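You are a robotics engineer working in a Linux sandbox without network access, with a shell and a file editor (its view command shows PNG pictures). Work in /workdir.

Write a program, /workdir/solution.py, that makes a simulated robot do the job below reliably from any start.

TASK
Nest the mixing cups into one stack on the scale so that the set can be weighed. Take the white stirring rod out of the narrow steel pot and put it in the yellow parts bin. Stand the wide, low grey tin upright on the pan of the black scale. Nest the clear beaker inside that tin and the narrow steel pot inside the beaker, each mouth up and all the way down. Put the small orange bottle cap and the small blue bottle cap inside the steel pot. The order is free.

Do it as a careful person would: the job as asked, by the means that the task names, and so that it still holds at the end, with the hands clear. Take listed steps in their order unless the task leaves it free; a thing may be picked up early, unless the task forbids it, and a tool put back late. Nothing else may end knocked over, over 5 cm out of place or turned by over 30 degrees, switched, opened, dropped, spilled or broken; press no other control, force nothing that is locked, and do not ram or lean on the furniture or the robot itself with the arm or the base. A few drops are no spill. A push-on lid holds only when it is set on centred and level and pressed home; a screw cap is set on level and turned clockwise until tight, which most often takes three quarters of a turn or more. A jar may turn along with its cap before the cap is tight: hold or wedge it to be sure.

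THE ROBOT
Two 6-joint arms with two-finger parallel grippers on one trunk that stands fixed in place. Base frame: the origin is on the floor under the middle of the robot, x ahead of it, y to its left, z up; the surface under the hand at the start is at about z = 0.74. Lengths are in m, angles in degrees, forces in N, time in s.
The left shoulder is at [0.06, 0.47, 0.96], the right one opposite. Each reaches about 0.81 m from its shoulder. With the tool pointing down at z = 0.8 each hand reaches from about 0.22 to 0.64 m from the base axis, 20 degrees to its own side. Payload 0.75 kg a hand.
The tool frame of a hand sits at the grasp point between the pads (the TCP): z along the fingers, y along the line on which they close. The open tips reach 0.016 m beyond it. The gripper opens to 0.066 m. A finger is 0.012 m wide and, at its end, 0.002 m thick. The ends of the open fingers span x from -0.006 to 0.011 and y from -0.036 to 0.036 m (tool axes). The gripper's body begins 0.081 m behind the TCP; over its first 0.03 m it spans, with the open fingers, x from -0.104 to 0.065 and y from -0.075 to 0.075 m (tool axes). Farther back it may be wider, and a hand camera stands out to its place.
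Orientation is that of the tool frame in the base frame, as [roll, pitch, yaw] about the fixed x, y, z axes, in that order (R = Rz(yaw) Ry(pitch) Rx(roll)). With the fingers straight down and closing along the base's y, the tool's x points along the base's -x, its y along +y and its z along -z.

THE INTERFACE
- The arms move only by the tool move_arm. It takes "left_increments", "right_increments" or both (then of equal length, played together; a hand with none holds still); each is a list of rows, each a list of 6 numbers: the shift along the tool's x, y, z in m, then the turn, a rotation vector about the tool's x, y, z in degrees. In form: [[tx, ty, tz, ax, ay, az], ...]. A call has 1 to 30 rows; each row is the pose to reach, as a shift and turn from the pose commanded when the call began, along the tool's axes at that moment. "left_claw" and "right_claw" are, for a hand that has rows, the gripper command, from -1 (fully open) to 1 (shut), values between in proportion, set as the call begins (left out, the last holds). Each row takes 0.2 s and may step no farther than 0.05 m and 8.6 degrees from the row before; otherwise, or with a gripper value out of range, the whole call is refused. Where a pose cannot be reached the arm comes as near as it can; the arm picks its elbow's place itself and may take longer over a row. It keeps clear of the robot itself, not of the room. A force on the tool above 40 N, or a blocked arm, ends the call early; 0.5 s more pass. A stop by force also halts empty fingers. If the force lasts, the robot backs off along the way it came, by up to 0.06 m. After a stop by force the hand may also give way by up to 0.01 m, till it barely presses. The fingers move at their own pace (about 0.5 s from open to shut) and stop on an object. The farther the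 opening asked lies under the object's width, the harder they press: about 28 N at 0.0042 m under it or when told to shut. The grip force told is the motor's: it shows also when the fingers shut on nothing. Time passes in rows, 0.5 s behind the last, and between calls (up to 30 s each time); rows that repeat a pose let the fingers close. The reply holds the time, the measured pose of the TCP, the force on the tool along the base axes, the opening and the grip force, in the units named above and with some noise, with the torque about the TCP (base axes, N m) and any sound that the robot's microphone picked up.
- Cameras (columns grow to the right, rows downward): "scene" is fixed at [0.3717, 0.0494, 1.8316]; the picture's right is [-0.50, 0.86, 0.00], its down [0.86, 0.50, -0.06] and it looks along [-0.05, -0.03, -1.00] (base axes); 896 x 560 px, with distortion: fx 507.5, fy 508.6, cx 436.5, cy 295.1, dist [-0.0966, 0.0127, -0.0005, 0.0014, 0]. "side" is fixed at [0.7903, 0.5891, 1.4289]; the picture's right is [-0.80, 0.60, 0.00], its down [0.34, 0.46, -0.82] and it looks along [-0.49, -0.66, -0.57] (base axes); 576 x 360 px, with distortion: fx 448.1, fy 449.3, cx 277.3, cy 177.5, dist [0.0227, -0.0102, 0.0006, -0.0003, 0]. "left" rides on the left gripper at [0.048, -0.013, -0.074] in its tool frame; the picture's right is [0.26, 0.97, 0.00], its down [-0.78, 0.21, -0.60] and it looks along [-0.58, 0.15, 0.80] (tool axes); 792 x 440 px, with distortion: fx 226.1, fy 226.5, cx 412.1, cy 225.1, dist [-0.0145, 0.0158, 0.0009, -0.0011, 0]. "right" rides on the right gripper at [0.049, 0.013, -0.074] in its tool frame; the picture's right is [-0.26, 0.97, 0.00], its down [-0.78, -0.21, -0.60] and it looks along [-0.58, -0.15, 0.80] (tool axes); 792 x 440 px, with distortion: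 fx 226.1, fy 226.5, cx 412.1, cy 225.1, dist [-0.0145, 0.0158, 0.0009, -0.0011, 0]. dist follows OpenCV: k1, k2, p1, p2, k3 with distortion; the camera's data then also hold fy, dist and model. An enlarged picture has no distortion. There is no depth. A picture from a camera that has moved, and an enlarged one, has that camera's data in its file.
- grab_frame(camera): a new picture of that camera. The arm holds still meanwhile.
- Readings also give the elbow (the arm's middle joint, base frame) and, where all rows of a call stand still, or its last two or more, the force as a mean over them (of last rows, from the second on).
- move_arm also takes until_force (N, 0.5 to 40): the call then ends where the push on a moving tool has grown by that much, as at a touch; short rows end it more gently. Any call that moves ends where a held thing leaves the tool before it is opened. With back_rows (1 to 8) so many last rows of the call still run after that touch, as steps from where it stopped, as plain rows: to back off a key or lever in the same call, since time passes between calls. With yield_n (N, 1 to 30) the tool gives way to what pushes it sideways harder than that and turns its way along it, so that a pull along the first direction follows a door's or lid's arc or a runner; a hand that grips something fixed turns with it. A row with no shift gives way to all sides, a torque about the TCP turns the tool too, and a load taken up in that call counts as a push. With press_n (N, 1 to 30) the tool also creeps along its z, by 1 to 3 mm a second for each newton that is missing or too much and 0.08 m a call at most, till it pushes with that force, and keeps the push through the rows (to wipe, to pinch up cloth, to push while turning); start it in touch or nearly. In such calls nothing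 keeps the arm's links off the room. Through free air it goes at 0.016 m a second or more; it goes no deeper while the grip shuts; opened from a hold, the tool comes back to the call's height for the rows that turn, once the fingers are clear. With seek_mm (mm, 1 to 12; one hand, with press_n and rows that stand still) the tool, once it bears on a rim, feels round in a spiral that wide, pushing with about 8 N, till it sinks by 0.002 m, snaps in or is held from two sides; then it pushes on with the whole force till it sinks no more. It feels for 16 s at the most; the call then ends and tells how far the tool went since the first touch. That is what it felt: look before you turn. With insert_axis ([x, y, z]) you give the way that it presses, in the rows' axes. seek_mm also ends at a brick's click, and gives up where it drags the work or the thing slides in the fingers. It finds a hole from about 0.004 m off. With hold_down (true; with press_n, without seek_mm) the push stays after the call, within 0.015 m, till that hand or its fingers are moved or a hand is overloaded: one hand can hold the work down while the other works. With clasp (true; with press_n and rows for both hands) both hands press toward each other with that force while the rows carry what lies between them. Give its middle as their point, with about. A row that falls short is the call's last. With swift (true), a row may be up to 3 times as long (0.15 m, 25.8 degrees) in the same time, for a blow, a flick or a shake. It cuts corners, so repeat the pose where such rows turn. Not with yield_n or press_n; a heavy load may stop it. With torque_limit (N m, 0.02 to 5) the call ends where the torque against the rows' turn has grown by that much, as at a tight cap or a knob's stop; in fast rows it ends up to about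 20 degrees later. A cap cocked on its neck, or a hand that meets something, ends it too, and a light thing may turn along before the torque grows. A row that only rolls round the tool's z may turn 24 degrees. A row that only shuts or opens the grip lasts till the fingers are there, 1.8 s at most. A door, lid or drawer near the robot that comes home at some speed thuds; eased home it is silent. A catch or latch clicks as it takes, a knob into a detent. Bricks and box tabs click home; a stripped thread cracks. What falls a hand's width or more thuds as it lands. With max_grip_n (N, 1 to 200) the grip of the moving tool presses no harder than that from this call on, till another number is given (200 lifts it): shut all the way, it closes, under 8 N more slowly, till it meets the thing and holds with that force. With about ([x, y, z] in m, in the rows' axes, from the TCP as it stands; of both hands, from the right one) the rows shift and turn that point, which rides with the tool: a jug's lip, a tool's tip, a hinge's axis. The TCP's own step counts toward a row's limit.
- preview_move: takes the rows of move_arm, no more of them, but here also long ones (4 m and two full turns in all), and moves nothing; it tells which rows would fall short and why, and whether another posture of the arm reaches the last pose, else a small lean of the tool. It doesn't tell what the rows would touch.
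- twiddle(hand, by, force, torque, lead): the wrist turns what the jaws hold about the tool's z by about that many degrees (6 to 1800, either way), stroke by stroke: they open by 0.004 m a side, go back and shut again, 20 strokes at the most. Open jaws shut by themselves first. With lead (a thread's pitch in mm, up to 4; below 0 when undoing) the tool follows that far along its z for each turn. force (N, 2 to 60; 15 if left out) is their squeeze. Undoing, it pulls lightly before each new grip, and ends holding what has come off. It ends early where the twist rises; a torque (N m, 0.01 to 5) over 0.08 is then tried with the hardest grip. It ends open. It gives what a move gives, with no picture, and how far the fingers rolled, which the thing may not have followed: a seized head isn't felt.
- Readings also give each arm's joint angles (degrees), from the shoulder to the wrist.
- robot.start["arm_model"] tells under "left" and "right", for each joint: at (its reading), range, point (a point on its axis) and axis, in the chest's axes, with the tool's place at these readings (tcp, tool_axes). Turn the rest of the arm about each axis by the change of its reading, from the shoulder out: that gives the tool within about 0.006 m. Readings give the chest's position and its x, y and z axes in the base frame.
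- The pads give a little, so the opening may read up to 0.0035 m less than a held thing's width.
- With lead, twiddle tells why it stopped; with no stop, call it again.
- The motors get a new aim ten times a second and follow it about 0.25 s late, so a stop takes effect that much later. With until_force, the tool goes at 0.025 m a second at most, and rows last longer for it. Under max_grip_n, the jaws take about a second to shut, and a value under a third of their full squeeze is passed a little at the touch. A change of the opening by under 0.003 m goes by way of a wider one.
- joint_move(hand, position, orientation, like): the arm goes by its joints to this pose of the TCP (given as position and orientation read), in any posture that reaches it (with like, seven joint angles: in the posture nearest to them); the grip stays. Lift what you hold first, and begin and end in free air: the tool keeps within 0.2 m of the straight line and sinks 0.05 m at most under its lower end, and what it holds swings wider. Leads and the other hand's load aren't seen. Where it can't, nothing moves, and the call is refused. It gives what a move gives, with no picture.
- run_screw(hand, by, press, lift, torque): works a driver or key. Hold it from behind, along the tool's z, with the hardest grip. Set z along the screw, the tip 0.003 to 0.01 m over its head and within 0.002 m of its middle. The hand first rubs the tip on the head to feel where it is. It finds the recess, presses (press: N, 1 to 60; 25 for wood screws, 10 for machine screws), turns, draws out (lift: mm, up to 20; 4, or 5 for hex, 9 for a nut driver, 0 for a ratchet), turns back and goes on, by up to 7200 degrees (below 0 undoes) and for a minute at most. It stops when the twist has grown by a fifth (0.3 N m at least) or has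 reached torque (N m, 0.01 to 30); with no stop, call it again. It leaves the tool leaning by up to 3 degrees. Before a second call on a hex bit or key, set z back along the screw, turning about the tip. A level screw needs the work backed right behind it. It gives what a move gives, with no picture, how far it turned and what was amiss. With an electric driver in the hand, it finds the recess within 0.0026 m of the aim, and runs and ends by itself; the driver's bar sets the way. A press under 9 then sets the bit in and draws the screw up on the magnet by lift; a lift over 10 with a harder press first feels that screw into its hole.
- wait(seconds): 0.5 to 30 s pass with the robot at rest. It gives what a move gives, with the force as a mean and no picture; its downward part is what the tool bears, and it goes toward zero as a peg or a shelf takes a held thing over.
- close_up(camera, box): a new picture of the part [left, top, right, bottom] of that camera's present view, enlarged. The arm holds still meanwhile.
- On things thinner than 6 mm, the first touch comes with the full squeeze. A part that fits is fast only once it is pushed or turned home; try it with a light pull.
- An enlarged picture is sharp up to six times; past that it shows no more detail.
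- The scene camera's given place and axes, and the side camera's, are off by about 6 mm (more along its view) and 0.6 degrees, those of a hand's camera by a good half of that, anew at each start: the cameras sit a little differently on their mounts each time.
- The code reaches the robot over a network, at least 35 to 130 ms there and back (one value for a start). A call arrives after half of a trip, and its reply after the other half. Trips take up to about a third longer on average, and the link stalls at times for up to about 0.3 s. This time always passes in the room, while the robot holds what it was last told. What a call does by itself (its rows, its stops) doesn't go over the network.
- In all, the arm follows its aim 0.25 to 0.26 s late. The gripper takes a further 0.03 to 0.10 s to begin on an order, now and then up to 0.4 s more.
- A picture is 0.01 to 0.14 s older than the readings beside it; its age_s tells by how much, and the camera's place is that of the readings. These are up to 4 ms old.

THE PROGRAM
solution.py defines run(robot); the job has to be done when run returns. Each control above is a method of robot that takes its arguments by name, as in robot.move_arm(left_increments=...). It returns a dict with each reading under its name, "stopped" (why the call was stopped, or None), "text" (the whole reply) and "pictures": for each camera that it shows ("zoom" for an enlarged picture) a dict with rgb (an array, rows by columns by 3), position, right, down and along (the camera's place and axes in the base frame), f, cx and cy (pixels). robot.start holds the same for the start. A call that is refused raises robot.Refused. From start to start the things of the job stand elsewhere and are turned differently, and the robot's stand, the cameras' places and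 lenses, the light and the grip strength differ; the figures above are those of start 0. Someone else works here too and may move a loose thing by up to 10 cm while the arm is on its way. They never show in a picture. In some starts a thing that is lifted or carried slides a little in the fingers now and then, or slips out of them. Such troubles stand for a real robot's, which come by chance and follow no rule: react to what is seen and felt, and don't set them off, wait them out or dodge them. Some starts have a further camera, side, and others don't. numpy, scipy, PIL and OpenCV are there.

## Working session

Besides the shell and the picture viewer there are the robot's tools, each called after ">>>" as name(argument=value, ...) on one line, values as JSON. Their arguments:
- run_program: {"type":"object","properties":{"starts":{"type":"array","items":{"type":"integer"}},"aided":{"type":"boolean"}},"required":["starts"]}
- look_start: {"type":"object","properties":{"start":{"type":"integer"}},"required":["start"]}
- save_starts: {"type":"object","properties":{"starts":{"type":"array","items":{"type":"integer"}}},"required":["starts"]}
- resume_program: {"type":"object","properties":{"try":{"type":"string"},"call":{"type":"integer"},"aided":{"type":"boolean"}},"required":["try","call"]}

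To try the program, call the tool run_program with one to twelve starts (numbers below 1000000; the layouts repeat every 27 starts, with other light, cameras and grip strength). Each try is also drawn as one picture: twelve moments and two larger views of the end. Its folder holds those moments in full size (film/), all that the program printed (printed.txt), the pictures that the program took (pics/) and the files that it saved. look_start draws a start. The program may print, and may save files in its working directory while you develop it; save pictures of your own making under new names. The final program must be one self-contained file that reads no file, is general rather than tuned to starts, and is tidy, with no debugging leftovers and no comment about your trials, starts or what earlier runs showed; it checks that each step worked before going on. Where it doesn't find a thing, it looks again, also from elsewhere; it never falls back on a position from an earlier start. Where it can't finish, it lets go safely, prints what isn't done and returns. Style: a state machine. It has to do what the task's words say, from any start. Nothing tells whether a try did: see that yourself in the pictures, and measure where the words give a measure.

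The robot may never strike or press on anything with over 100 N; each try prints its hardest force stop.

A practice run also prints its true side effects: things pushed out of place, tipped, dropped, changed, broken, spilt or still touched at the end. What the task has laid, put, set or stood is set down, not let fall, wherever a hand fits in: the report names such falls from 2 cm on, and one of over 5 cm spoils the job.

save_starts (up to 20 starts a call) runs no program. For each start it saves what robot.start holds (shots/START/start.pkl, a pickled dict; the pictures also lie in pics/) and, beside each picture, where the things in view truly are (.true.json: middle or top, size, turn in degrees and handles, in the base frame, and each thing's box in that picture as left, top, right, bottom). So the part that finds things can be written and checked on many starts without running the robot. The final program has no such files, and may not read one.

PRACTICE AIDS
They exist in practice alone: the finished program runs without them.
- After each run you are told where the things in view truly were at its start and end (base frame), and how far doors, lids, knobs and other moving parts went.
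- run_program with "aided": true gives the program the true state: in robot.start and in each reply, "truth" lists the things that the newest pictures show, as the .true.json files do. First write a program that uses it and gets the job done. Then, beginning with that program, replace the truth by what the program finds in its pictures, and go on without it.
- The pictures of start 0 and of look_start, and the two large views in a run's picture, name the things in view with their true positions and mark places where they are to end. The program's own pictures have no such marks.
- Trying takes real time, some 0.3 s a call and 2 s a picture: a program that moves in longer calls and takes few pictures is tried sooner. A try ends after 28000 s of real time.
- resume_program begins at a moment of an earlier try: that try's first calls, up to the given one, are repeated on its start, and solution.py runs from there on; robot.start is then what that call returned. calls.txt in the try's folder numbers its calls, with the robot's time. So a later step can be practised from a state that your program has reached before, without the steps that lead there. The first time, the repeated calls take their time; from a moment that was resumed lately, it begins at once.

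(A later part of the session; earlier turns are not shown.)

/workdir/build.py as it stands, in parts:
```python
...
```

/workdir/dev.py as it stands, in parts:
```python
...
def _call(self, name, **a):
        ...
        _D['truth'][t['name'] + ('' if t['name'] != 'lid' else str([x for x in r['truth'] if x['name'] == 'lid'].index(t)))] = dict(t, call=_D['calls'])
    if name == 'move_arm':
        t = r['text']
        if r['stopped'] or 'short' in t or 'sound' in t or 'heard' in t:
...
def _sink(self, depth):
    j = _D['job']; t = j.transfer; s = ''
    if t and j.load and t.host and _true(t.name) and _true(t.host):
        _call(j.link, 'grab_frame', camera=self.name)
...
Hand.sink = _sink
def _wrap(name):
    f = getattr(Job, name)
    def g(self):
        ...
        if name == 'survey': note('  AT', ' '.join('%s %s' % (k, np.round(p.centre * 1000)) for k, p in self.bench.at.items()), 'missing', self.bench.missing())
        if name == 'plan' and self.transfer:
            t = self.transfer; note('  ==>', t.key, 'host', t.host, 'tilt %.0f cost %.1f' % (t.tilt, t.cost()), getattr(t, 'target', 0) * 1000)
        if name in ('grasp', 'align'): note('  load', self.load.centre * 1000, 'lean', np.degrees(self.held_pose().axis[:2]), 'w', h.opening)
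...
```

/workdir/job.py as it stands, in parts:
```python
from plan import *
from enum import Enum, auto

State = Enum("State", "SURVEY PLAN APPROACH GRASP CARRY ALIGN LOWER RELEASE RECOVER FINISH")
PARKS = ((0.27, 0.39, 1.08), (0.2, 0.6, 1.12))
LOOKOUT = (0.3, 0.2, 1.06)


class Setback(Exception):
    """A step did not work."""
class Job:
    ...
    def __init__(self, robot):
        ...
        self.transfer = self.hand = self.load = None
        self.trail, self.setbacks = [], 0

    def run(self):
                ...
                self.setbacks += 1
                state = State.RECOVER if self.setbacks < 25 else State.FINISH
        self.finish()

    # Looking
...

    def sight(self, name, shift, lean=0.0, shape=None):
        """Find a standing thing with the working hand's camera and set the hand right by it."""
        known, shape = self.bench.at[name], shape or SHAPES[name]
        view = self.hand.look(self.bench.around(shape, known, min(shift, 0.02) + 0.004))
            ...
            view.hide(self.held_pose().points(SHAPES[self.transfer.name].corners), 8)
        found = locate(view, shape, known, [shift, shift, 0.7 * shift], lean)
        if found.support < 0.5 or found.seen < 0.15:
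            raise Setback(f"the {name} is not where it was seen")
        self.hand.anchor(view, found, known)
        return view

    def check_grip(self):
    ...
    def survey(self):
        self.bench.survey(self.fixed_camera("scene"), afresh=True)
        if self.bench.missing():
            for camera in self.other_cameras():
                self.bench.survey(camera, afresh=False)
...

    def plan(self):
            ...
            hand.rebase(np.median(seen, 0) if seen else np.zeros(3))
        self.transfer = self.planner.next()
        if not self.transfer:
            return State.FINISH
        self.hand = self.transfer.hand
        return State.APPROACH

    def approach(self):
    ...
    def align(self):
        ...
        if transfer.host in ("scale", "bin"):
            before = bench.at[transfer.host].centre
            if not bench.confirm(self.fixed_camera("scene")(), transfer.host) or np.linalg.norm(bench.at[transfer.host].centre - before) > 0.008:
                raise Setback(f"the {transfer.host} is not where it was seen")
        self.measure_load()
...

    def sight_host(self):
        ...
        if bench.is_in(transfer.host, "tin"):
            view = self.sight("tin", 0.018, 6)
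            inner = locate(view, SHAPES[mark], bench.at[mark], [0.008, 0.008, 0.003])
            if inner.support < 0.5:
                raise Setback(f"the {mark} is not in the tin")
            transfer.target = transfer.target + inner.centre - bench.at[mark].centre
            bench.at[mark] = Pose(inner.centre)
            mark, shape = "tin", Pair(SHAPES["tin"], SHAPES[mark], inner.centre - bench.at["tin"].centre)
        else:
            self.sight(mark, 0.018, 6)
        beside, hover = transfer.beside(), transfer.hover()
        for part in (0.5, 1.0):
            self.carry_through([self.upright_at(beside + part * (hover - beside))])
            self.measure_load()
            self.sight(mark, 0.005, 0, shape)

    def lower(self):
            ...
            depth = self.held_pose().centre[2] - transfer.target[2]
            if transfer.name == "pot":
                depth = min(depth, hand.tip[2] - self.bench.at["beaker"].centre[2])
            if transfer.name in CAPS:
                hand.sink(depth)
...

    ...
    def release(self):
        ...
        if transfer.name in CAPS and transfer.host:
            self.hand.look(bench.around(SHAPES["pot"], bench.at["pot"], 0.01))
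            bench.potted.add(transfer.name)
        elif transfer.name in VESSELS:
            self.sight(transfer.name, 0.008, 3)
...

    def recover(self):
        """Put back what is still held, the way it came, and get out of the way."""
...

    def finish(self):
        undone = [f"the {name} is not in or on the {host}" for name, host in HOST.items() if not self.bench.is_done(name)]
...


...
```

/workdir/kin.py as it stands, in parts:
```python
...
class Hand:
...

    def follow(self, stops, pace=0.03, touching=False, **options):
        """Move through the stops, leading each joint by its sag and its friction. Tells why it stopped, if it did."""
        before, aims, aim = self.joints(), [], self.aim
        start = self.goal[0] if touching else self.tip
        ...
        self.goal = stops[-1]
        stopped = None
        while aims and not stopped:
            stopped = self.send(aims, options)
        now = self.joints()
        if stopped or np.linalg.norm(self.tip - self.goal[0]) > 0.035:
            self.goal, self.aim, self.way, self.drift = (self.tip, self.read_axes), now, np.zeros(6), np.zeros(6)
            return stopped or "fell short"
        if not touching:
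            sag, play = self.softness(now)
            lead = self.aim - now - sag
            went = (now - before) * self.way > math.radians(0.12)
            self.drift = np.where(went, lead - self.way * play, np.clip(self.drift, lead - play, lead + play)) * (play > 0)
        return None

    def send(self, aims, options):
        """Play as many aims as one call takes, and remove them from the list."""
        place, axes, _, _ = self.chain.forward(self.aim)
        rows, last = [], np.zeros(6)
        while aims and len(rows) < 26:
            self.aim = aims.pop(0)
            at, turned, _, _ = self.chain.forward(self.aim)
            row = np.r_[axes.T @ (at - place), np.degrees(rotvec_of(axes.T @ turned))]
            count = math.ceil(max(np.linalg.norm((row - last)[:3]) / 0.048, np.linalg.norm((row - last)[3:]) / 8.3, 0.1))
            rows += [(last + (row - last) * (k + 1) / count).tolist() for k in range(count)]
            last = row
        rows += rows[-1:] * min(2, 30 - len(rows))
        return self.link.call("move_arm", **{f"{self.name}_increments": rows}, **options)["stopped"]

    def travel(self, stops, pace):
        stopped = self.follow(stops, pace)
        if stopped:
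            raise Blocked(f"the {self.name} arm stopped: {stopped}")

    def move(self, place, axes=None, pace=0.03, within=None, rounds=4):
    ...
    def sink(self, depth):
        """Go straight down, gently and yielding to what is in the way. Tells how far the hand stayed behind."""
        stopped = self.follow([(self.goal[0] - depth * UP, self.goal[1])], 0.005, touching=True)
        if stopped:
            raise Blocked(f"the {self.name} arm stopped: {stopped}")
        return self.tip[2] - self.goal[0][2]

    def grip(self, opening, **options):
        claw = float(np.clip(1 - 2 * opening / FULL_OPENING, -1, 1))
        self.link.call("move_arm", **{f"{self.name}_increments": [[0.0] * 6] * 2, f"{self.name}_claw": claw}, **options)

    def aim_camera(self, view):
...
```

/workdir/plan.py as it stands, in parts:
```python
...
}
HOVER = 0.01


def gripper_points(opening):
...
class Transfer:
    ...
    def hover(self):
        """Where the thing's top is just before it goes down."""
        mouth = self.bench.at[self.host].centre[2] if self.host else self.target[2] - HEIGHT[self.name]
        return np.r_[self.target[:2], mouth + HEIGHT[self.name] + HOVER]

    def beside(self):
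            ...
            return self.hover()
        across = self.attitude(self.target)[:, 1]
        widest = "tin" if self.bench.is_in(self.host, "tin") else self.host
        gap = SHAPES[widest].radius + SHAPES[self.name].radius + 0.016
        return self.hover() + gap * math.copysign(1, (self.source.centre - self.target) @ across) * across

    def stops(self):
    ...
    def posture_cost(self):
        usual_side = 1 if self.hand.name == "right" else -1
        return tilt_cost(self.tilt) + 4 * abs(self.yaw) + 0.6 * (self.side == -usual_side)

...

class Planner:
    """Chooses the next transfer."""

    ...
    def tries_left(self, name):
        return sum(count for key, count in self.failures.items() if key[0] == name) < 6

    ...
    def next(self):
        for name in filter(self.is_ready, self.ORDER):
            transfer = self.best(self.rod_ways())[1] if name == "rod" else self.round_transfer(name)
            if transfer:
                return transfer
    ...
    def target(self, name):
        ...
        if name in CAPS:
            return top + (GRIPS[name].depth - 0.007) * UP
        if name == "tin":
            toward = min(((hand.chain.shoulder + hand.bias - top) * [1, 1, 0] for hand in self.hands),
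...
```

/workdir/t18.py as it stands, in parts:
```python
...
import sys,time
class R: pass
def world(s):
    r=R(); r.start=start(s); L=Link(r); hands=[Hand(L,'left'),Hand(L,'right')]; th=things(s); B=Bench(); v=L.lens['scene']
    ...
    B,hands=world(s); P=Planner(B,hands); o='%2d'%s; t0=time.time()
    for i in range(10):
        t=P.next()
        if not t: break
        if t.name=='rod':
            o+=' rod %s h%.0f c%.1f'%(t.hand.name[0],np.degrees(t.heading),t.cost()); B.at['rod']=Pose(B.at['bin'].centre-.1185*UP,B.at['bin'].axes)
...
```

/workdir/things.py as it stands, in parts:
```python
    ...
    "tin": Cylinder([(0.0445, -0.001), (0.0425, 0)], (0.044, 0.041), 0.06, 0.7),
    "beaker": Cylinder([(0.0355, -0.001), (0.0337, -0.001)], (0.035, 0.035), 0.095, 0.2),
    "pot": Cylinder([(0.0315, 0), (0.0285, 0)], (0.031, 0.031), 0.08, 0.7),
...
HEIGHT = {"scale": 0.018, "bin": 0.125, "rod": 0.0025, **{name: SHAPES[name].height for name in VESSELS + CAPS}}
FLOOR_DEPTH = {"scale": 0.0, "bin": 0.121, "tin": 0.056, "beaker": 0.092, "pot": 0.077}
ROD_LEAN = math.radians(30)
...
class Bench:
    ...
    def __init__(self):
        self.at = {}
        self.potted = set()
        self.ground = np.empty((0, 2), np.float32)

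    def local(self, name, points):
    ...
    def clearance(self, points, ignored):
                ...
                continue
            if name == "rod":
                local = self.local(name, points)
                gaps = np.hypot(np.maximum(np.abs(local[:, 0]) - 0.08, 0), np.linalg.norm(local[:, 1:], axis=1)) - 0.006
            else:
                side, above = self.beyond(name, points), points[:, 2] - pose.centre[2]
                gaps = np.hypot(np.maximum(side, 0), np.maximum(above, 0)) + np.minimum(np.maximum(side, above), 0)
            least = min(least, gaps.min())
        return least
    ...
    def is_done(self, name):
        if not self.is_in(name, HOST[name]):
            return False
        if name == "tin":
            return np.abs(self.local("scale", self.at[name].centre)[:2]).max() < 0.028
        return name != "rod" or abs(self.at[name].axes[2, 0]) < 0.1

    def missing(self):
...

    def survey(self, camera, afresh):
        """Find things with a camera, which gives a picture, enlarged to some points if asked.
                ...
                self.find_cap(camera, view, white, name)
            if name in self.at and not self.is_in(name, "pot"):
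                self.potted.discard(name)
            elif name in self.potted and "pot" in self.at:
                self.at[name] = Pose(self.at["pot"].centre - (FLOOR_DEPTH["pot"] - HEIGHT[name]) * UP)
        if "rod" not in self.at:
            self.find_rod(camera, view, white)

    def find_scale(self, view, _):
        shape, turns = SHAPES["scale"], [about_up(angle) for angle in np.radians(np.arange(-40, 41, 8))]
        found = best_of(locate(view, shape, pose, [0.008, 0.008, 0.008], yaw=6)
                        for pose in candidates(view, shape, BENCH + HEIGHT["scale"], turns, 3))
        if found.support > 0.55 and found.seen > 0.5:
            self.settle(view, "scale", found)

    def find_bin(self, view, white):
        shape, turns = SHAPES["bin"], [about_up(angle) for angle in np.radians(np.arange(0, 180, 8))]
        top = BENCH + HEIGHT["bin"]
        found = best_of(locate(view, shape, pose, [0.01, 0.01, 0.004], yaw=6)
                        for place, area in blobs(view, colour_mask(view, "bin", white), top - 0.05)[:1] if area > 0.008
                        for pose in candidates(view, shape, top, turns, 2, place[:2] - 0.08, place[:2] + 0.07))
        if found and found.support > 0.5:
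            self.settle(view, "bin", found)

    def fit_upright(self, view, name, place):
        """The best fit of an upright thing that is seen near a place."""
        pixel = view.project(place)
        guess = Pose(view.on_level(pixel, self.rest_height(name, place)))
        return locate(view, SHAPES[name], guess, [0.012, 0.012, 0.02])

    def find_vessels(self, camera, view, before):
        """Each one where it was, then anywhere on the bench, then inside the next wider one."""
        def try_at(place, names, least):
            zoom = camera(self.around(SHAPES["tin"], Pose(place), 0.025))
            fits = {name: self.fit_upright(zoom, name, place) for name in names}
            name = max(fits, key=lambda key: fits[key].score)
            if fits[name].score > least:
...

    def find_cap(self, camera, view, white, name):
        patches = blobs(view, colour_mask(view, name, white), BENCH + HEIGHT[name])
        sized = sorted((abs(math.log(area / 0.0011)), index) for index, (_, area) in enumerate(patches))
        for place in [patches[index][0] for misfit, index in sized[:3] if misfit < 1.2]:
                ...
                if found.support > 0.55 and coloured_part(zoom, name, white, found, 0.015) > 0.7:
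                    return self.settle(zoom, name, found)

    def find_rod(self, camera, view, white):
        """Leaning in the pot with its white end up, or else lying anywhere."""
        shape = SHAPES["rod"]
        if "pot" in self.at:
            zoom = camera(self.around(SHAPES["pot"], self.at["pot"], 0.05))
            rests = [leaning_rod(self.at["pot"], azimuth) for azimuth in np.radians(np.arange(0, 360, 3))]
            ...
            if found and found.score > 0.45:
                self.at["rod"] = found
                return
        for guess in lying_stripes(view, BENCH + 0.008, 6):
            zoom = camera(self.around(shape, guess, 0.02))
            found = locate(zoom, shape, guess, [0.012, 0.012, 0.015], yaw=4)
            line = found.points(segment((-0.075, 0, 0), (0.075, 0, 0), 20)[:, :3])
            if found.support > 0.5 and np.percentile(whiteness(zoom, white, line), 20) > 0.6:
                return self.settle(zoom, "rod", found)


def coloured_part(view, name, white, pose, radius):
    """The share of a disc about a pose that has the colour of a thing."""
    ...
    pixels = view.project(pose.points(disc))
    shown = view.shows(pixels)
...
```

```bash
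cd /workdir && mkdir -p old/v1 && cp vis.py kin.py things.py plan.py job.py dev.py old/v1/ && python - <<'E'
def sub(f,pairs):
    s=open(f).read()
    for a,b in pairs:
        assert s.count(a)==1,(f,a,s.count(a))
        s=s.replace(a,b)
    open(f,'w').write(s)

sub('kin.py',[
('''    def grip(self, opening, **options):
        claw = float(np.clip(1 - 2 * opening / FULL_OPENING, -1, 1))
        self.link.call("move_arm", **{f"{self.name}_increments": [[0.0] * 6] * 2, f"{self.name}_claw": claw}, **options)
''','''    def nudge(self, shift):
        """Shift the aim alone: in touch, that changes the push without a jerk."""
        place, axes, _, _ = self.chain.forward(self.aim)
        self.goal = self.goal[0] + shift, self.goal[1]
        self.ensure(self.send([self.chain.inverse(place + shift, axes, self.aim)[0]]))

    def bear_down(self, lead, lowest):
        """Push straight down, aiming `lead` under the tips, until they sink no more or pass a level; then ease off."""
        spot, levels = self.tip, []
        while self.tip[2] > lowest and len(levels) < 60 and (len(levels) < 5 or levels[-5] - levels[-1] > 0.0005):
            lacking = lead - (self.tip[2] - self.goal[0][2])
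            self.nudge(np.r_[0.6 * (spot - self.tip)[:2], -min(lacking, 0.004)])
            if lacking < 0.004:
                self.link.call("wait", seconds=8)
                levels.append(self.tip[2])
        level = self.tip[2]
        self.nudge(self.tip - self.goal[0])
        return level

    def grip(self, opening):
        claw = float(np.clip(1 - 2 * opening / FULL_OPENING, -1, 1))
        self.link.call("move_arm", **{f"{self.name}_increments": [[0.0] * 6] * 2, f"{self.name}_claw": claw})

    def clears_robot(self, place, axes):
        """Whether the arm can take a pose without meeting the robot's own body."""
        row = self.row(self.chain.forward(self.aim), place - self.bias - axes @ TIP, axes)
        return "robot's body" not in self.link.call("preview_move", **{f"{self.name}_increments": [row.tolist()]})["text"]
'''),
('''    def follow(self, stops, pace=0.03, touching=False, **options):
        """Move through the stops, leading each joint by its sag and its friction. Tells why it stopped, if it did."""
''','''    def travel(self, stops, pace, touching=False):
        """Move through the stops, leading each joint by its sag and its friction."""
'''),
('''        stopped = None
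        while aims and not stopped:
            stopped = self.send(aims, options)
        now = self.joints()
        if stopped or np.linalg.norm(self.tip - self.goal[0]) > 0.035:
            self.goal, self.aim, self.way, self.drift = (self.tip, self.read_axes), now, np.zeros(6), np.zeros(6)
            return stopped or "fell short"
        if not touching:
''','''        while aims:
            self.ensure(self.send(aims))
        self.ensure("fell short" if np.linalg.norm(self.tip - self.goal[0]) > 0.035 else None)
        if not touching:
            now = self.joints()
'''),
(''' * (play > 0)
        return None

    def send(self, aims, options):
        """Play as many aims as one call takes, and remove them from the list."""
        place, axes, _, _ = self.chain.forward(self.aim)
        rows, last = [], np.zeros(6)
''',''' * (play > 0)

    def ensure(self, stopped):
        """After a stop, start afresh from where the arm is."""
        if stopped:
            self.goal, self.aim = (self.tip, self.read_axes), self.joints()
            self.way, self.drift = np.zeros(6), np.zeros(6)
            raise Blocked(f"the {self.name} arm stopped: {stopped}")

    @staticmethod
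    def row(start, place, axes):
        """The shift and turn, along the tool's own axes, from one pose of the TCP to another."""
        return np.r_[start[1].T @ (place - start[0]), np.degrees(rotvec_of(start[1].T @ axes))]

    def send(self, aims):
        """Play as many aims as one call takes and remove them from the list. Tells why the call stopped, if it did."""
        start, rows, last = self.chain.forward(self.aim), [], np.zeros(6)
'''),
('''            at, turned, _, _ = self.chain.forward(self.aim)
            row = np.r_[axes.T @ (at - place), np.degrees(rotvec_of(axes.T @ turned))]
''','''            row = self.row(start, *self.chain.forward(self.aim)[:2])
'''),
('''rows}, **options)["stopped"]

    def travel(self, stops, pace):
        stopped = self.follow(stops, pace)
        if stopped:
            raise Blocked(f"the {self.name} arm stopped: {stopped}")
''','''rows})["stopped"]
'''),
('''        stopped = self.follow([(self.goal[0] - depth * UP, self.goal[1])], 0.005, touching=True)
        if stopped:
            raise Blocked(f"the {self.name} arm stopped: {stopped}")
''','''        self.travel([(self.goal[0] - depth * UP, self.goal[1])], 0.005, touching=True)
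'''),
])

sub('things.py',[
('(0.035, 0.035), 0.095, 0.2)','(0.0343, 0.034), 0.095, 0.2)'),
('"beaker": 0.092, "pot": 0.077}','"beaker": 0.091, "pot": 0.076}'),
('''        self.potted = set()
''','''        self.potted = set()
        self.seated = False
'''),
('''        return name != "rod" or abs(self.at[name].axes[2, 0]) < 0.1
''','''        return name != "pot" or self.seated

    def mouth(self, name):
        """The height of a thing's top, or of the top of the vessel around it if that is higher."""
        around = self.carrier(name, self.at[name].centre)
        return max(self.at[other].centre[2] for other in (name, around) if other)
'''),
('''            if name in self.at and not self.is_in(name, "pot"):
                self.potted.discard(name)
            elif name in self.potted and "pot" in self.at:
                self.at[name] = Pose(self.at["pot"].centre - (FLOOR_DEPTH["pot"] - HEIGHT[name]) * UP)
        if "rod" not in self.at:
            self.find_rod(camera, view, white)
''','''        for find in (self.find_rod_in_bin, self.find_rod_in_pot, self.find_lying_rod):
            if "rod" not in self.at:
                find(camera, view, white)
        self.seated = self.seated and (self.is_in("pot", "beaker") or "pot" not in self.at or "beaker" not in self.at)
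'''),
('''    def find_cap(self, camera, view, white, name):
''','''    def find_cap(self, camera, view, white, name):
        """In the open, or else in the pot, where it need be seen only once."""
'''),
('''                    return self.settle(zoom, name, found)

    def find_rod(self, camera, view, white):
        """Leaning in the pot with its white end up, or else lying anywhere."""
        shape = SHAPES["rod"]
        if "pot" in self.at:
''','''                    self.potted.discard(name)
                    return self.settle(zoom, name, found)
        if "pot" in self.at and name not in self.potted:
            self.peer_into_pot(camera(self.around(SHAPES["pot"], self.at["pot"], 0.01)), white, name)
        if "pot" in self.at and name in self.potted:
            self.put_on_floor(name, "pot")

    def peer_into_pot(self, view, white, name):
        if coloured_part(view, name, white, self.at["pot"], 0.025) > 0.05:
            self.potted.add(name)

    def put_on_floor(self, name, host):
        self.at[name] = Pose(self.at[host].centre - (FLOOR_DEPTH[host] - HEIGHT[name]) * UP, self.at[host].axes)

    def find_rod_in_bin(self, camera, _, white):
        """A long pale streak on the yellow floor."""
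        if "bin" in self.at:
            zoom, inside = camera(self.around(SHAPES["bin"], self.at["bin"], 0)), self.at["bin"]
            floor = inside.points(level_grid((-0.105, -0.062), (0.105, 0.062), 0.001, -FLOOR_DEPTH["bin"]))
            pixels = zoom.project(floor)
            shown = zoom.shows(pixels) & (self.beyond("bin", zoom.on_level(pixels, inside.centre[2])) < -0.012)
            red, _, blue = cv2.split(cv2.blur(np.float32(zoom.sample(zoom.rgb, pixels) / white), (2, 2)))
            paleness = (blue + 0.02) / (red + 0.02)
            pale = shown & (paleness > np.median(paleness[shown]) + 0.2) if shown.any() else shown
            for streak in cv2.findContours(np.uint8(pale), cv2.RETR_EXTERNAL, cv2.CHAIN_APPROX_NONE)[0]:
                width, length = sorted(cv2.minAreaRect(streak)[1])
                if length > 50 and 2 < width < 20:
                    self.put_on_floor("rod", "bin")

    def find_rod_in_pot(self, camera, _, white):
        """Leaning across the pot with its white end up."""
        shape = SHAPES["rod"]
        if "pot" in self.at:
'''),
('''                self.at["rod"] = found
                return
        for guess in lying_stripes(view, BENCH + 0.008, 6):
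            zoom = camera(self.around(shape, guess, 0.02))
            found = locate(zoom, shape, guess, [0.012, 0.012, 0.015], yaw=4)
            line = found.points(segment((-0.075, 0, 0), (0.075, 0, 0), 20)[:, :3])
            if found.support > 0.5 and np.percentile(whiteness(zoom, white, line), 20) > 0.6:
                return self.settle(zoom, "rod", found)
''','''                self.at["rod"] = found

    def find_lying_rod(self, camera, view, white):
        """Flat or on its edge: a white bar that is paler than what lies beside it and beyond both its ends."""
        shape = SHAPES["rod"]
        for guess in lying_stripes(view, BENCH + 0.008, 6):
            zoom = camera(self.around(shape, guess, 0.025))
            found = best_of(locate(zoom, shape, Pose(guess.centre, guess.axes @ turn([roll, 0, 0])), [0.012, 0.012, 0.015], yaw=4)
                            for roll in (0, np.pi / 2))
            found = Pose(found.centre, guess.axes @ swing([1, 0, 0], guess.axes.T @ found.axes[:, 0])) if found.support > 0.5 else None
            lines = [((-0.07, 0), (0.07, 0)), ((0.087, 0), (0.1, 0)), ((-0.087, 0), (-0.1, 0)),
                     ((-0.07, 0.012), (0.07, 0.012)), ((-0.07, -0.012), (0.07, -0.012))]
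            if found:
                on, *off = [np.median(whiteness(zoom, white, found.points(segment((*a, 0), (*b, 0), 20)[:, :3]))) for a, b in lines]
                if on > max(0.9, 1.05 * max(off)):
                    return self.settle(zoom, "rod", found)
'''),
])

sub('plan.py',[
('HOVER = 0.01\n','HOVER = 0.01\nSNUG_DEPTH = 0.06  # how far the pot slides into the beaker before it has to be pushed\n'),
('''        mouth = self.bench.at[self.host].centre[2] if self.host else''','''        mouth = self.bench.mouth(self.host) if self.host else'''),
('''        across = self.attitude(self.target)[:, 1]
''','''        back, across, _ = -about_up(self.hand.heading(self.target) + self.yaw).T
'''),
('''        return self.hover() + gap * math.copysign(1, (self.source.centre - self.target) @ across) * across
''','''        side = math.copysign(gap, (self.source.centre - self.target) @ across)
        return self.hover() + side * across + np.clip(0.002 * (self.tilt - 12), 0, 0.036) * back

    def stations(self):
        """The places on the way from there at which the camera looks again."""
        across = self.attitude(self.target)[:, 1]
        return [self.hover() + part * ((self.beside() - self.hover()) @ across) * across for part in (0.35, 0)]
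'''),
('''+ 0.6 * (self.side == -usual_side)''','''+ (self.side == -usual_side) * (0.6 + self.tilt / 12 * (self.host == "beaker"))'''),
('''            return False
        return True
''','''            return False
        tip, axes = self.pick_pose()
        return self.hand.clears_robot(tip - [0.005, 0, 0.005], axes)
'''),
('''class Planner:
''','''class Push:
    """One way to press the pot home in the beaker: the hand, and the least tilt that it needs."""

    name = "pot"

    def __init__(self, bench, hand, tilt):
        self.bench, self.hand, self.tilt = bench, hand, tilt
        self.corner_tilt = max(27, tilt + 6)
        self.key = "push", hand.name

    def pose(self, out, up, tilt):
        """The tool's pose with its tips so far beyond the beaker's axis and so high over its rim."""
        rim = self.bench.at["beaker"].centre
        heading = self.hand.heading(rim)
        return rim + about_up(heading) @ [out, 0, up], pointing(heading, tilt)

    def look_pose(self, tilt):
        return self.pose(-0.015 - 0.001 * tilt, 0.05, tilt)

    def cost(self):
        stops = self.look_pose(self.tilt), self.pose(0, 0.025, self.tilt), self.pose(0.03, 0.01, self.corner_tilt)
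        return self.tilt / 10 if max(self.hand.stretch(*stop) for stop in stops) < STRETCH - 0.004 else math.inf

    def is_possible(self):
        return True


class Planner:
'''),
('''            transfer = self.best(self.rod_ways())[1] if name == "rod" else self.round_transfer(name)
''','''            if name == "rod":
                transfer = self.best(self.rod_ways())[1]
            elif name == "pot" and self.bench.is_in("pot", "beaker"):
                transfer = self.best([Push(self.bench, hand, tilt) for hand in self.hands for tilt in range(8, 37, 2)])[1]
            else:
                transfer = self.round_transfer(name)
'''),
('''if key[0] == name) < 6''','''if key[0] == name or (key[0], name) == ("push", "pot")) < 6'''),
('''            return top + (GRIPS[name].depth - 0.007) * UP
''','''            return np.r_[top[:2], self.bench.mouth("pot") + GRIPS[name].depth - 0.007]
        if name == "pot":
            return top + (HEIGHT[name] - SNUG_DEPTH) * UP
'''),
])

sub('job.py',[
('from enum import Enum, auto\n',''),
('LOWER RELEASE RECOVER','LOWER RELEASE PRESS RECOVER'),
('''        self.trail, self.setbacks = [], 0
''','''        self.trail, self.setbacks, self.searches = [], 0, Counter()
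'''),
('''                state = State.RECOVER if self.setbacks < 25 else State.FINISH
        self.finish()
''','''                state = State.RECOVER if self.setbacks < 30 else State.FINISH
        self.finish()
'''),
('''    def sight(self, name, shift, lean=0.0, shape=None):
        """Find a standing thing with the working hand's camera and set the hand right by it."""
''','''    def sight(self, name, shift, lean=0.0, shape=None, needed=True):
        """Find a standing thing with the working hand's camera and set the hand right by it."""
'''),
('''        found = locate(view, shape, known, [shift, shift, 0.7 * shift], lean)
        if found.support < 0.5 or found.seen < 0.15:
            raise Setback(f"the {name} is not where it was seen")
        self.hand.anchor(view, found, known)
        return view
''','''        found = locate(view, shape, known, [shift, shift, 0.7 * shift if needed else 0.002], lean)
        if found.support > 0.5 and found.seen > 0.15:
            self.hand.anchor(view, found, known)
        elif needed or found.seen > 0.4:
            raise Setback(f"the {name} is not where it was seen")
        return view

    def sight_beaker(self):
        """Set the hand right by the tin, and find the beaker's place in it."""
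        view = self.sight("tin", 0.018, 6)
        found = locate(view, SHAPES["beaker"], self.bench.at["beaker"], [0.008, 0.008, 0.003])
        if found.support < 0.45:
            raise Setback("the beaker is not where it was seen")
        self.bench.at["beaker"] = Pose(found.centre)
        return view

    def gauge_pot(self, tilt):
        """Go and see how far the pot's rim stands over the beaker's."""
        self.hand.move(*self.transfer.look_pose(tilt))
        view, rim = self.sight_beaker(), self.bench.at["beaker"].centre
        found = best_of(locate(view, SHAPES["pot"], Pose(rim + up * UP), [0.0015, 0.0015, 0.01]) for up in (-0.005, 0.015))
        if found.support < 0.45:
            raise Setback("the pot is not to be made out in the beaker")
        return found.centre[2] - rim[2]
'''),
('''        if self.bench.missing():
            for camera''','''        self.searches.update(self.bench.missing())
        if any(self.searches[name] < 4 for name in self.bench.missing()):
            for camera'''),
('''        self.transfer = self.planner.next()
        if not self.transfer:
''','''        self.transfer = self.planner.next() if self.setbacks < 24 else None
        if not self.transfer:
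'''),
('''        return State.APPROACH
''','''        return State.PRESS if isinstance(self.transfer, Push) else State.APPROACH
'''),
('''            before = bench.at[transfer.host].centre
            if not bench.confirm(self.fixed_camera("scene")(), transfer.host) or np.linalg.norm(bench.at[transfer.host].centre - before) > 0.008:
''','''            if bench.has_moved(self.fixed_camera("scene")(), transfer.host):
'''),
('''            view = self.sight("tin", 0.018, 6)
            inner = locate(view, SHAPES[mark], bench.at[mark], [0.008, 0.008, 0.003])
            if inner.support < 0.5:
                raise Setback(f"the {mark} is not in the tin")
            transfer.target = transfer.target + inner.centre - bench.at[mark].centre
            bench.at[mark] = Pose(inner.centre)
            mark, shape = "tin", Pair(SHAPES["tin"], SHAPES[mark], inner.centre - bench.at["tin"].centre)
        else:
            self.sight(mark, 0.018, 6)
        beside, hover = transfer.beside(), transfer.hover()
        for part in (0.5, 1.0):
            self.carry_through([self.upright_at(beside + part * (hover - beside))])
            self.measure_load()
            self.sight(mark, 0.005, 0, shape)
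''','''            self.sight_beaker()
            transfer.target = self.planner.target(transfer.name)
            mark, shape = "tin", Pair(SHAPES["tin"], SHAPES["beaker"], bench.at["beaker"].centre - bench.at["tin"].centre)
        else:
            self.sight(mark, 0.018, 6)
        for station, shift in zip(transfer.stations(), (0.008, 0.004)):
            self.carry_through([self.upright_at(station)])
            self.measure_load()
            self.sight(mark, shift, 0, shape, needed=False)
'''),
('''            if transfer.name == "pot":
                depth = min(depth, hand.tip[2] - self.bench.at["beaker"].centre[2])
''',''),
('''            self.hand.look(bench.around(SHAPES["pot"], bench.at["pot"], 0.01))
            bench.potted.add(transfer.name)
''','''            view = hand.look()
            bench.peer_into_pot(view, bench_white(view), transfer.name)
'''),
])
s=open('job.py').read()
a=s.index('    def recover(self):'); b=s.index('    def finish(self):')
s=s[:a]+'''    def press(self):
        """The pot is a close fit in the beaker and slides home only under a light, steady push."""
        hand, push = self.hand, self.transfer
        hand.grip(SPREAD)
        tip, axes = push.look_pose(push.tilt)
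        hand.travel([(ceiling(hand, tip, axes), axes), (tip, axes)], 0.04)
        proud = self.gauge_pot(push.tilt)
        if proud > -0.002:
            self.press_in_middle(proud)
        hand.grip(0)
        lift = 0.0
        for _ in range(5):
            if self.gauge_pot(push.corner_tilt) > 0.001:
                raise Setback("the pot still stands over the beaker")
            miss = self.press_in_corner(lift)
            if abs(miss) < 0.005:
                break
            lift -= math.copysign(0.002, miss)
        else:
            raise Setback("the fingers do not bear on the pot")
        if self.gauge_pot(push.corner_tilt) > HOME + 0.004:
            raise Setback("the pot is not all the way down")
        self.bench.seated, self.transfer = True, None
        self.park(hand)
        return State.SURVEY

    def press_in_middle(self, proud):
        """Spread fingers bear inside the pot's rim until their flanks meet the beaker's."""
        hand, push = self.hand, self.transfer
        hand.move(*push.pose(0.002, proud + 0.005, push.tilt), pace=0.015, within=0.0015)
        hand.bear_down(0.026, self.bench.at["beaker"].centre[2] - 0.024)
        hand.grip(0.03)
        hand.move(hand.tip + 0.03 * UP, pace=0.015)

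    def press_in_corner(self, lift):
        """Shut fingers bear on the pot's rim against the beaker's wall. Tells how far over home they stopped."""
        hand, push = self.hand, self.transfer
        home = self.bench.at["beaker"].centre[2] + HOME
        hand.move(*push.pose(0.016, 0.008, push.corner_tilt), pace=0.015)
        hand.move(*push.pose(0.018, lift - 0.0045, push.corner_tilt), pace=0.01, within=0.001)
        hand.move(*push.pose(0.0285, lift - 0.0045, push.corner_tilt), pace=0.004)
        miss = hand.bear_down(0.022, home - 0.007) - home
        hand.move(*push.pose(0.016, 0.015, push.corner_tilt), pace=0.01)
        return miss

    def recover(self):
        """Put down what is still held and get out of the way."""
        if self.transfer:
            self.planner.failures[self.transfer.key] += 1
        if self.load:
            self.put_back()
            self.let_go()
        self.transfer = None
        for hand in self.hands:
            self.park(hand)
        return State.SURVEY

    def put_back(self):
        """Take the load back the way it came and down until it is borne; each failed call leaves less to try."""
        hand, trail = self.hand, self.trail
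        self.trail = None if not trail else []
        if trail is None or hand.opening < self.transfer.grip.widths[0]:
            return
        if trail:
            stops = [(tip + hand.bias, axes) for tip, axes in reversed(trail)]
            hand.travel([(np.r_[hand.tip[:2], max(hand.tip[2], stops[0][0][2])], hand.goal[1])] + stops[:-1]
                        + [(stops[-1][0] + 0.01 * UP, stops[-1][1])], 0.02)
        for _ in range(2 if trail else 30):
            if hand.sink(0.007) > 0.003:
                break

'''+s[b:]
s=s.replace('''LOOKOUT = (0.3, 0.2, 1.06)
''','''LOOKOUT = (0.3, 0.2, 1.06)
SPREAD = 0.044  # the opening at which both fingers bear on the inside of the pot's rim
HOME = HEIGHT["pot"] - FLOOR_DEPTH["beaker"]  # the pot's rim over the beaker's when it is all the way down
''')
open('job.py','w').write(s)
sub('things.py',[
('''    def survey(self, camera, afresh):''','''    def has_moved(self, view, name):
        """Whether what a picture shows of the scale or the bin belies its known pose."""
        known = self.at[name]
        found = locate(view, SHAPES[name], known, [0.02, 0.02, 0.005], yaw=6)
        shift = view.on_level(view.project(found.centre), known.centre[2]) - known.centre
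        return found.seen > 0.1 and (found.support < 0.45 or np.linalg.norm(shift) > 0.012)

    def survey(self, camera, afresh):'''),
])
sub('dev.py',[
("        if name == 'plan' and self.transfer:\n            t = self.transfer; note('  ==>', t.key, 'host', t.host,","        if name == 'plan' and self.transfer:\n            t = self.transfer; note('  ==>', t.key, 'host', getattr(t, 'host', None),"),
("    if t and j.load and t.host and _true","    if t and j.load and _D['truth'] and t.host and _true"),
("    if name == 'move_arm':\n","    if name == 'preview_move' and 'body' in r['text']: note('  pv #%d' % _D['calls'], r['text'][:150])\n    if name == 'move_arm':\n"),
("def _wrap(name):",'''_bd0 = Hand.bear_down
def _bd(self, lead, lowest):
    j = _D['job']; rim = j.bench.at['beaker'].centre; z = []; n0 = Hand.nudge; a = self.tip
    def nud(s, shift): z.append('%.1f' % ((s.tip[2] - rim[2]) * 1000)); _D['side'] = (s.tip - a)[:2] * 1000; _D['F'] = s.value('ft_force'); return n0(s, shift)
    Hand.nudge = nud
    try: r = _bd0(self, lead, lowest)
    finally: Hand.nudge = n0; note('   bear #%d from %s z' % (_D['calls'], (a - rim) * 1000), ' '.join(z), 'side', _D['side'], 'F', _D['F'])
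    return r
Hand.bear_down = _bd
_gp0 = Job.gauge_pot
def _gp(self, tilt):
    r = _gp0(self, tilt); a, b = _true('pot'), _true('beaker')
    note('   gauge %.1f' % (r * 1000), 'TRUE %.0f' % ((a[0][2] + .04 - b[0][2] - .048) * 1000) if a and b else '')
    return r
Job.gauge_pot = _gp
_cp0 = coloured_part
def coloured_part(view, name, white, pose, radius):
    r = _cp0(view, name, white, pose, radius)
    if radius > 0.02:
        note('   peer #%d %s %.2f' % (_D['pic'], name, r))
    return r
def run(robot):
    if 'arm_model' in robot.start:
        pickle.dump(robot.start, open('start.pkl', 'wb')); return Job(robot).run()
    folder, *extra = open('/workdir/resume.txt').read().split('\\n')
    st = dict(pickle.load(open('/workdir/runs/%s/start.pkl' % folder, 'rb')))
    class R:
        start = st
        def __getattr__(s, n): return getattr(robot, n)
    job = Job(R()); job.link.reading = robot.wait(seconds=0.5)
    for h in job.hands: h.aim = h.joints() + h.softness(h.joints())[0]; h.goal = h.tip, h.read_axes
    exec('\\n'.join(extra), dict(globals(), job=job)); job.run()
def _wrap(name):'''),
])
E
python build.py && python - <<'E'
import subprocess
s=open('/workdir/t18.py').read()
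s=s.replace("class R: pass","class R: pass\nHand.clears_robot=lambda *a: True").replace("        if t.name=='rod':","        if isinstance(t,Push): o+=' | push %s t%d'%(t.hand.name[0],t.tilt); B.seated=True\n        elif t.name=='rod':").replace("range(10)","range(11)")
open('/workdir/t18.py','w').write(s)
E
cd /workdir; (python t18.py 0 14 > v/p1.txt & python t18.py 14 27 > v/p2.txt; wait); cat v/p1.txt v/p2.txt | sed 's/rod.*ora [lr] t[0-9]*//' | cut -c1-130
```

```text
1790 lines
 0  c0.6 | pot r t20+ c1.0 | push r t8 1s 
 1  c0.5 | pot l t28- c3.0 | push l t26 1s 
 2  c1.0 | pot>0.35,0.07 l t12- c0.8 | pot r t22+ c1.2 | push r t18 4s 
 3  c0.5 | pot>0.40,0.10 l t14- c0.6 | pot r t32+ c4.2 | push r t32 9s 
 4  c0.6 | pot l t30- c3.7 | push r t26 1s 
 5  c0.5 | pot l t16- c0.7 | push l t12 1s 
 6  c0.6 | pot>0.35,0.07 l t12- c0.8 | pot r t20+ c0.9 | push r t16 5s 
 7  c0.5 | pot l t26- c2.4 | push l t24 1s 
 8  c0.3 | pot r t28+ c2.9 | push r t20 1s 
 9  c0.6 | pot>0.35,0.12 l t14- c0.7 | pot r t24+ c1.7 | push r t20 4s 
10  c0.6 | pot>0.33,-0.01 l t12- c0.9 | pot r t20+ c0.9 | push r t18 5s 
11  c0.2 | pot r t12+ c0.4 | push r t8 1s 
12  c0.4 | pot r t26+ c2.3 | push r t16 1s 
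13  c0.6 | pot>0.34,-0.07 l t12- c0.8 | pot r t20+ c0.8 | push r t16 5s 
14  y30 c2.5 | pot l t28- c3.0 | push l t26 1s 
15  c0.5 | pot r t20+ c1.0 | push r t8 1s 
16  y30 c2.5 | pot l t22- c1.4 | push l t18 7s 
17  c0.3 | pot r t26+ c2.3 | push r t16 1s 
18  c0.4 | pot r t12+ c0.6 | push r t8 1s 
19  c0.5 | pot l t18- c0.8 | push l t16 1s 
20  c0.4 | pot l t22- c1.5 | push r t16 1s 
21  c0.7 | pot l t30- c3.7 | push r t26 1s 
22  c0.6 | pot r t24+ c1.9 | push r t12 1s 
23  c0.6 | pot>0.33,-0.04 l t12- c0.7 | pot r t22+ c1.1 | push r t18 5s 
24  c0.9 | pot>0.40,0.08 l t12- c0.6 | pot r t30+ c3.5 | push r t28 4s 
25  y15 c1.7 | pot r t20+ c1.0 | push r t8 1s 
26  c0.5 | pot>0.40,0.09 l t12- c0.7 | pot r t30+ c3.5 | push r t30 4s 
```

```bash
cd /workdir; ls; wc -l head.py vis.py kin.py things.py plan.py job.py dev.py build.py; cat build.py; cat head.py
```

```text
__pycache__
build.py
dev.py
dv.py
e_all.py
e_floor.py
e_hold.py
e_hold2.py
e_hold3.py
e_hold4.py
e_hold5.py
e_hold6.py
e_jam.py
e_pinch.py
e_yaw.py
ex.py
head.py
job.py
kin.py
ld.py
lib.py
mont.py
old
pics
plan.py
runs
shots
solution.py
start0
t1.py
t10.py
t11.py
t12.py
t13.py
t14.py
t15.py
t16.py
t17.py
t18.py
t19.py
t2.py
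t20.py
t3.py
t4.py
t5.py
t6.py
t7.py
t8.py
t9.py
tab.py
tab2.py
things.py
v
vis.py
    8 head.py
  353 vis.py
  296 kin.py
  370 things.py
  283 plan.py
  379 job.py
  101 dev.py
   10 build.py
 1800 total
import re,sys
head=open('head.py').read(); body=[]
for f in ('vis','kin','things','plan','job'):
    t=open(f+'.py').read()
    body.append(re.sub(r'^(from \S+ import .*|import .*)\n','',t,flags=re.M).strip('\n'))
s=head+'\n'+'\n\n\n'.join(body)+'\n'
if 'final' not in sys.argv:
    s+='\n\n'+open('dev.py').read()
    for extra in sys.argv[1:]: s+='\n'+open(extra).read()
open('solution.py','w').write(s); compile(s,'solution.py','exec'); print(len(s.split('\n')),'lines')
"""Nest the tin, the beaker and the pot on the scale, with the caps in the pot and the rod in the bin."""
import math
from collections import Counter, namedtuple
from enum import Enum

import cv2
import numpy as np
from scipy.spatial.transform import Rotation
```

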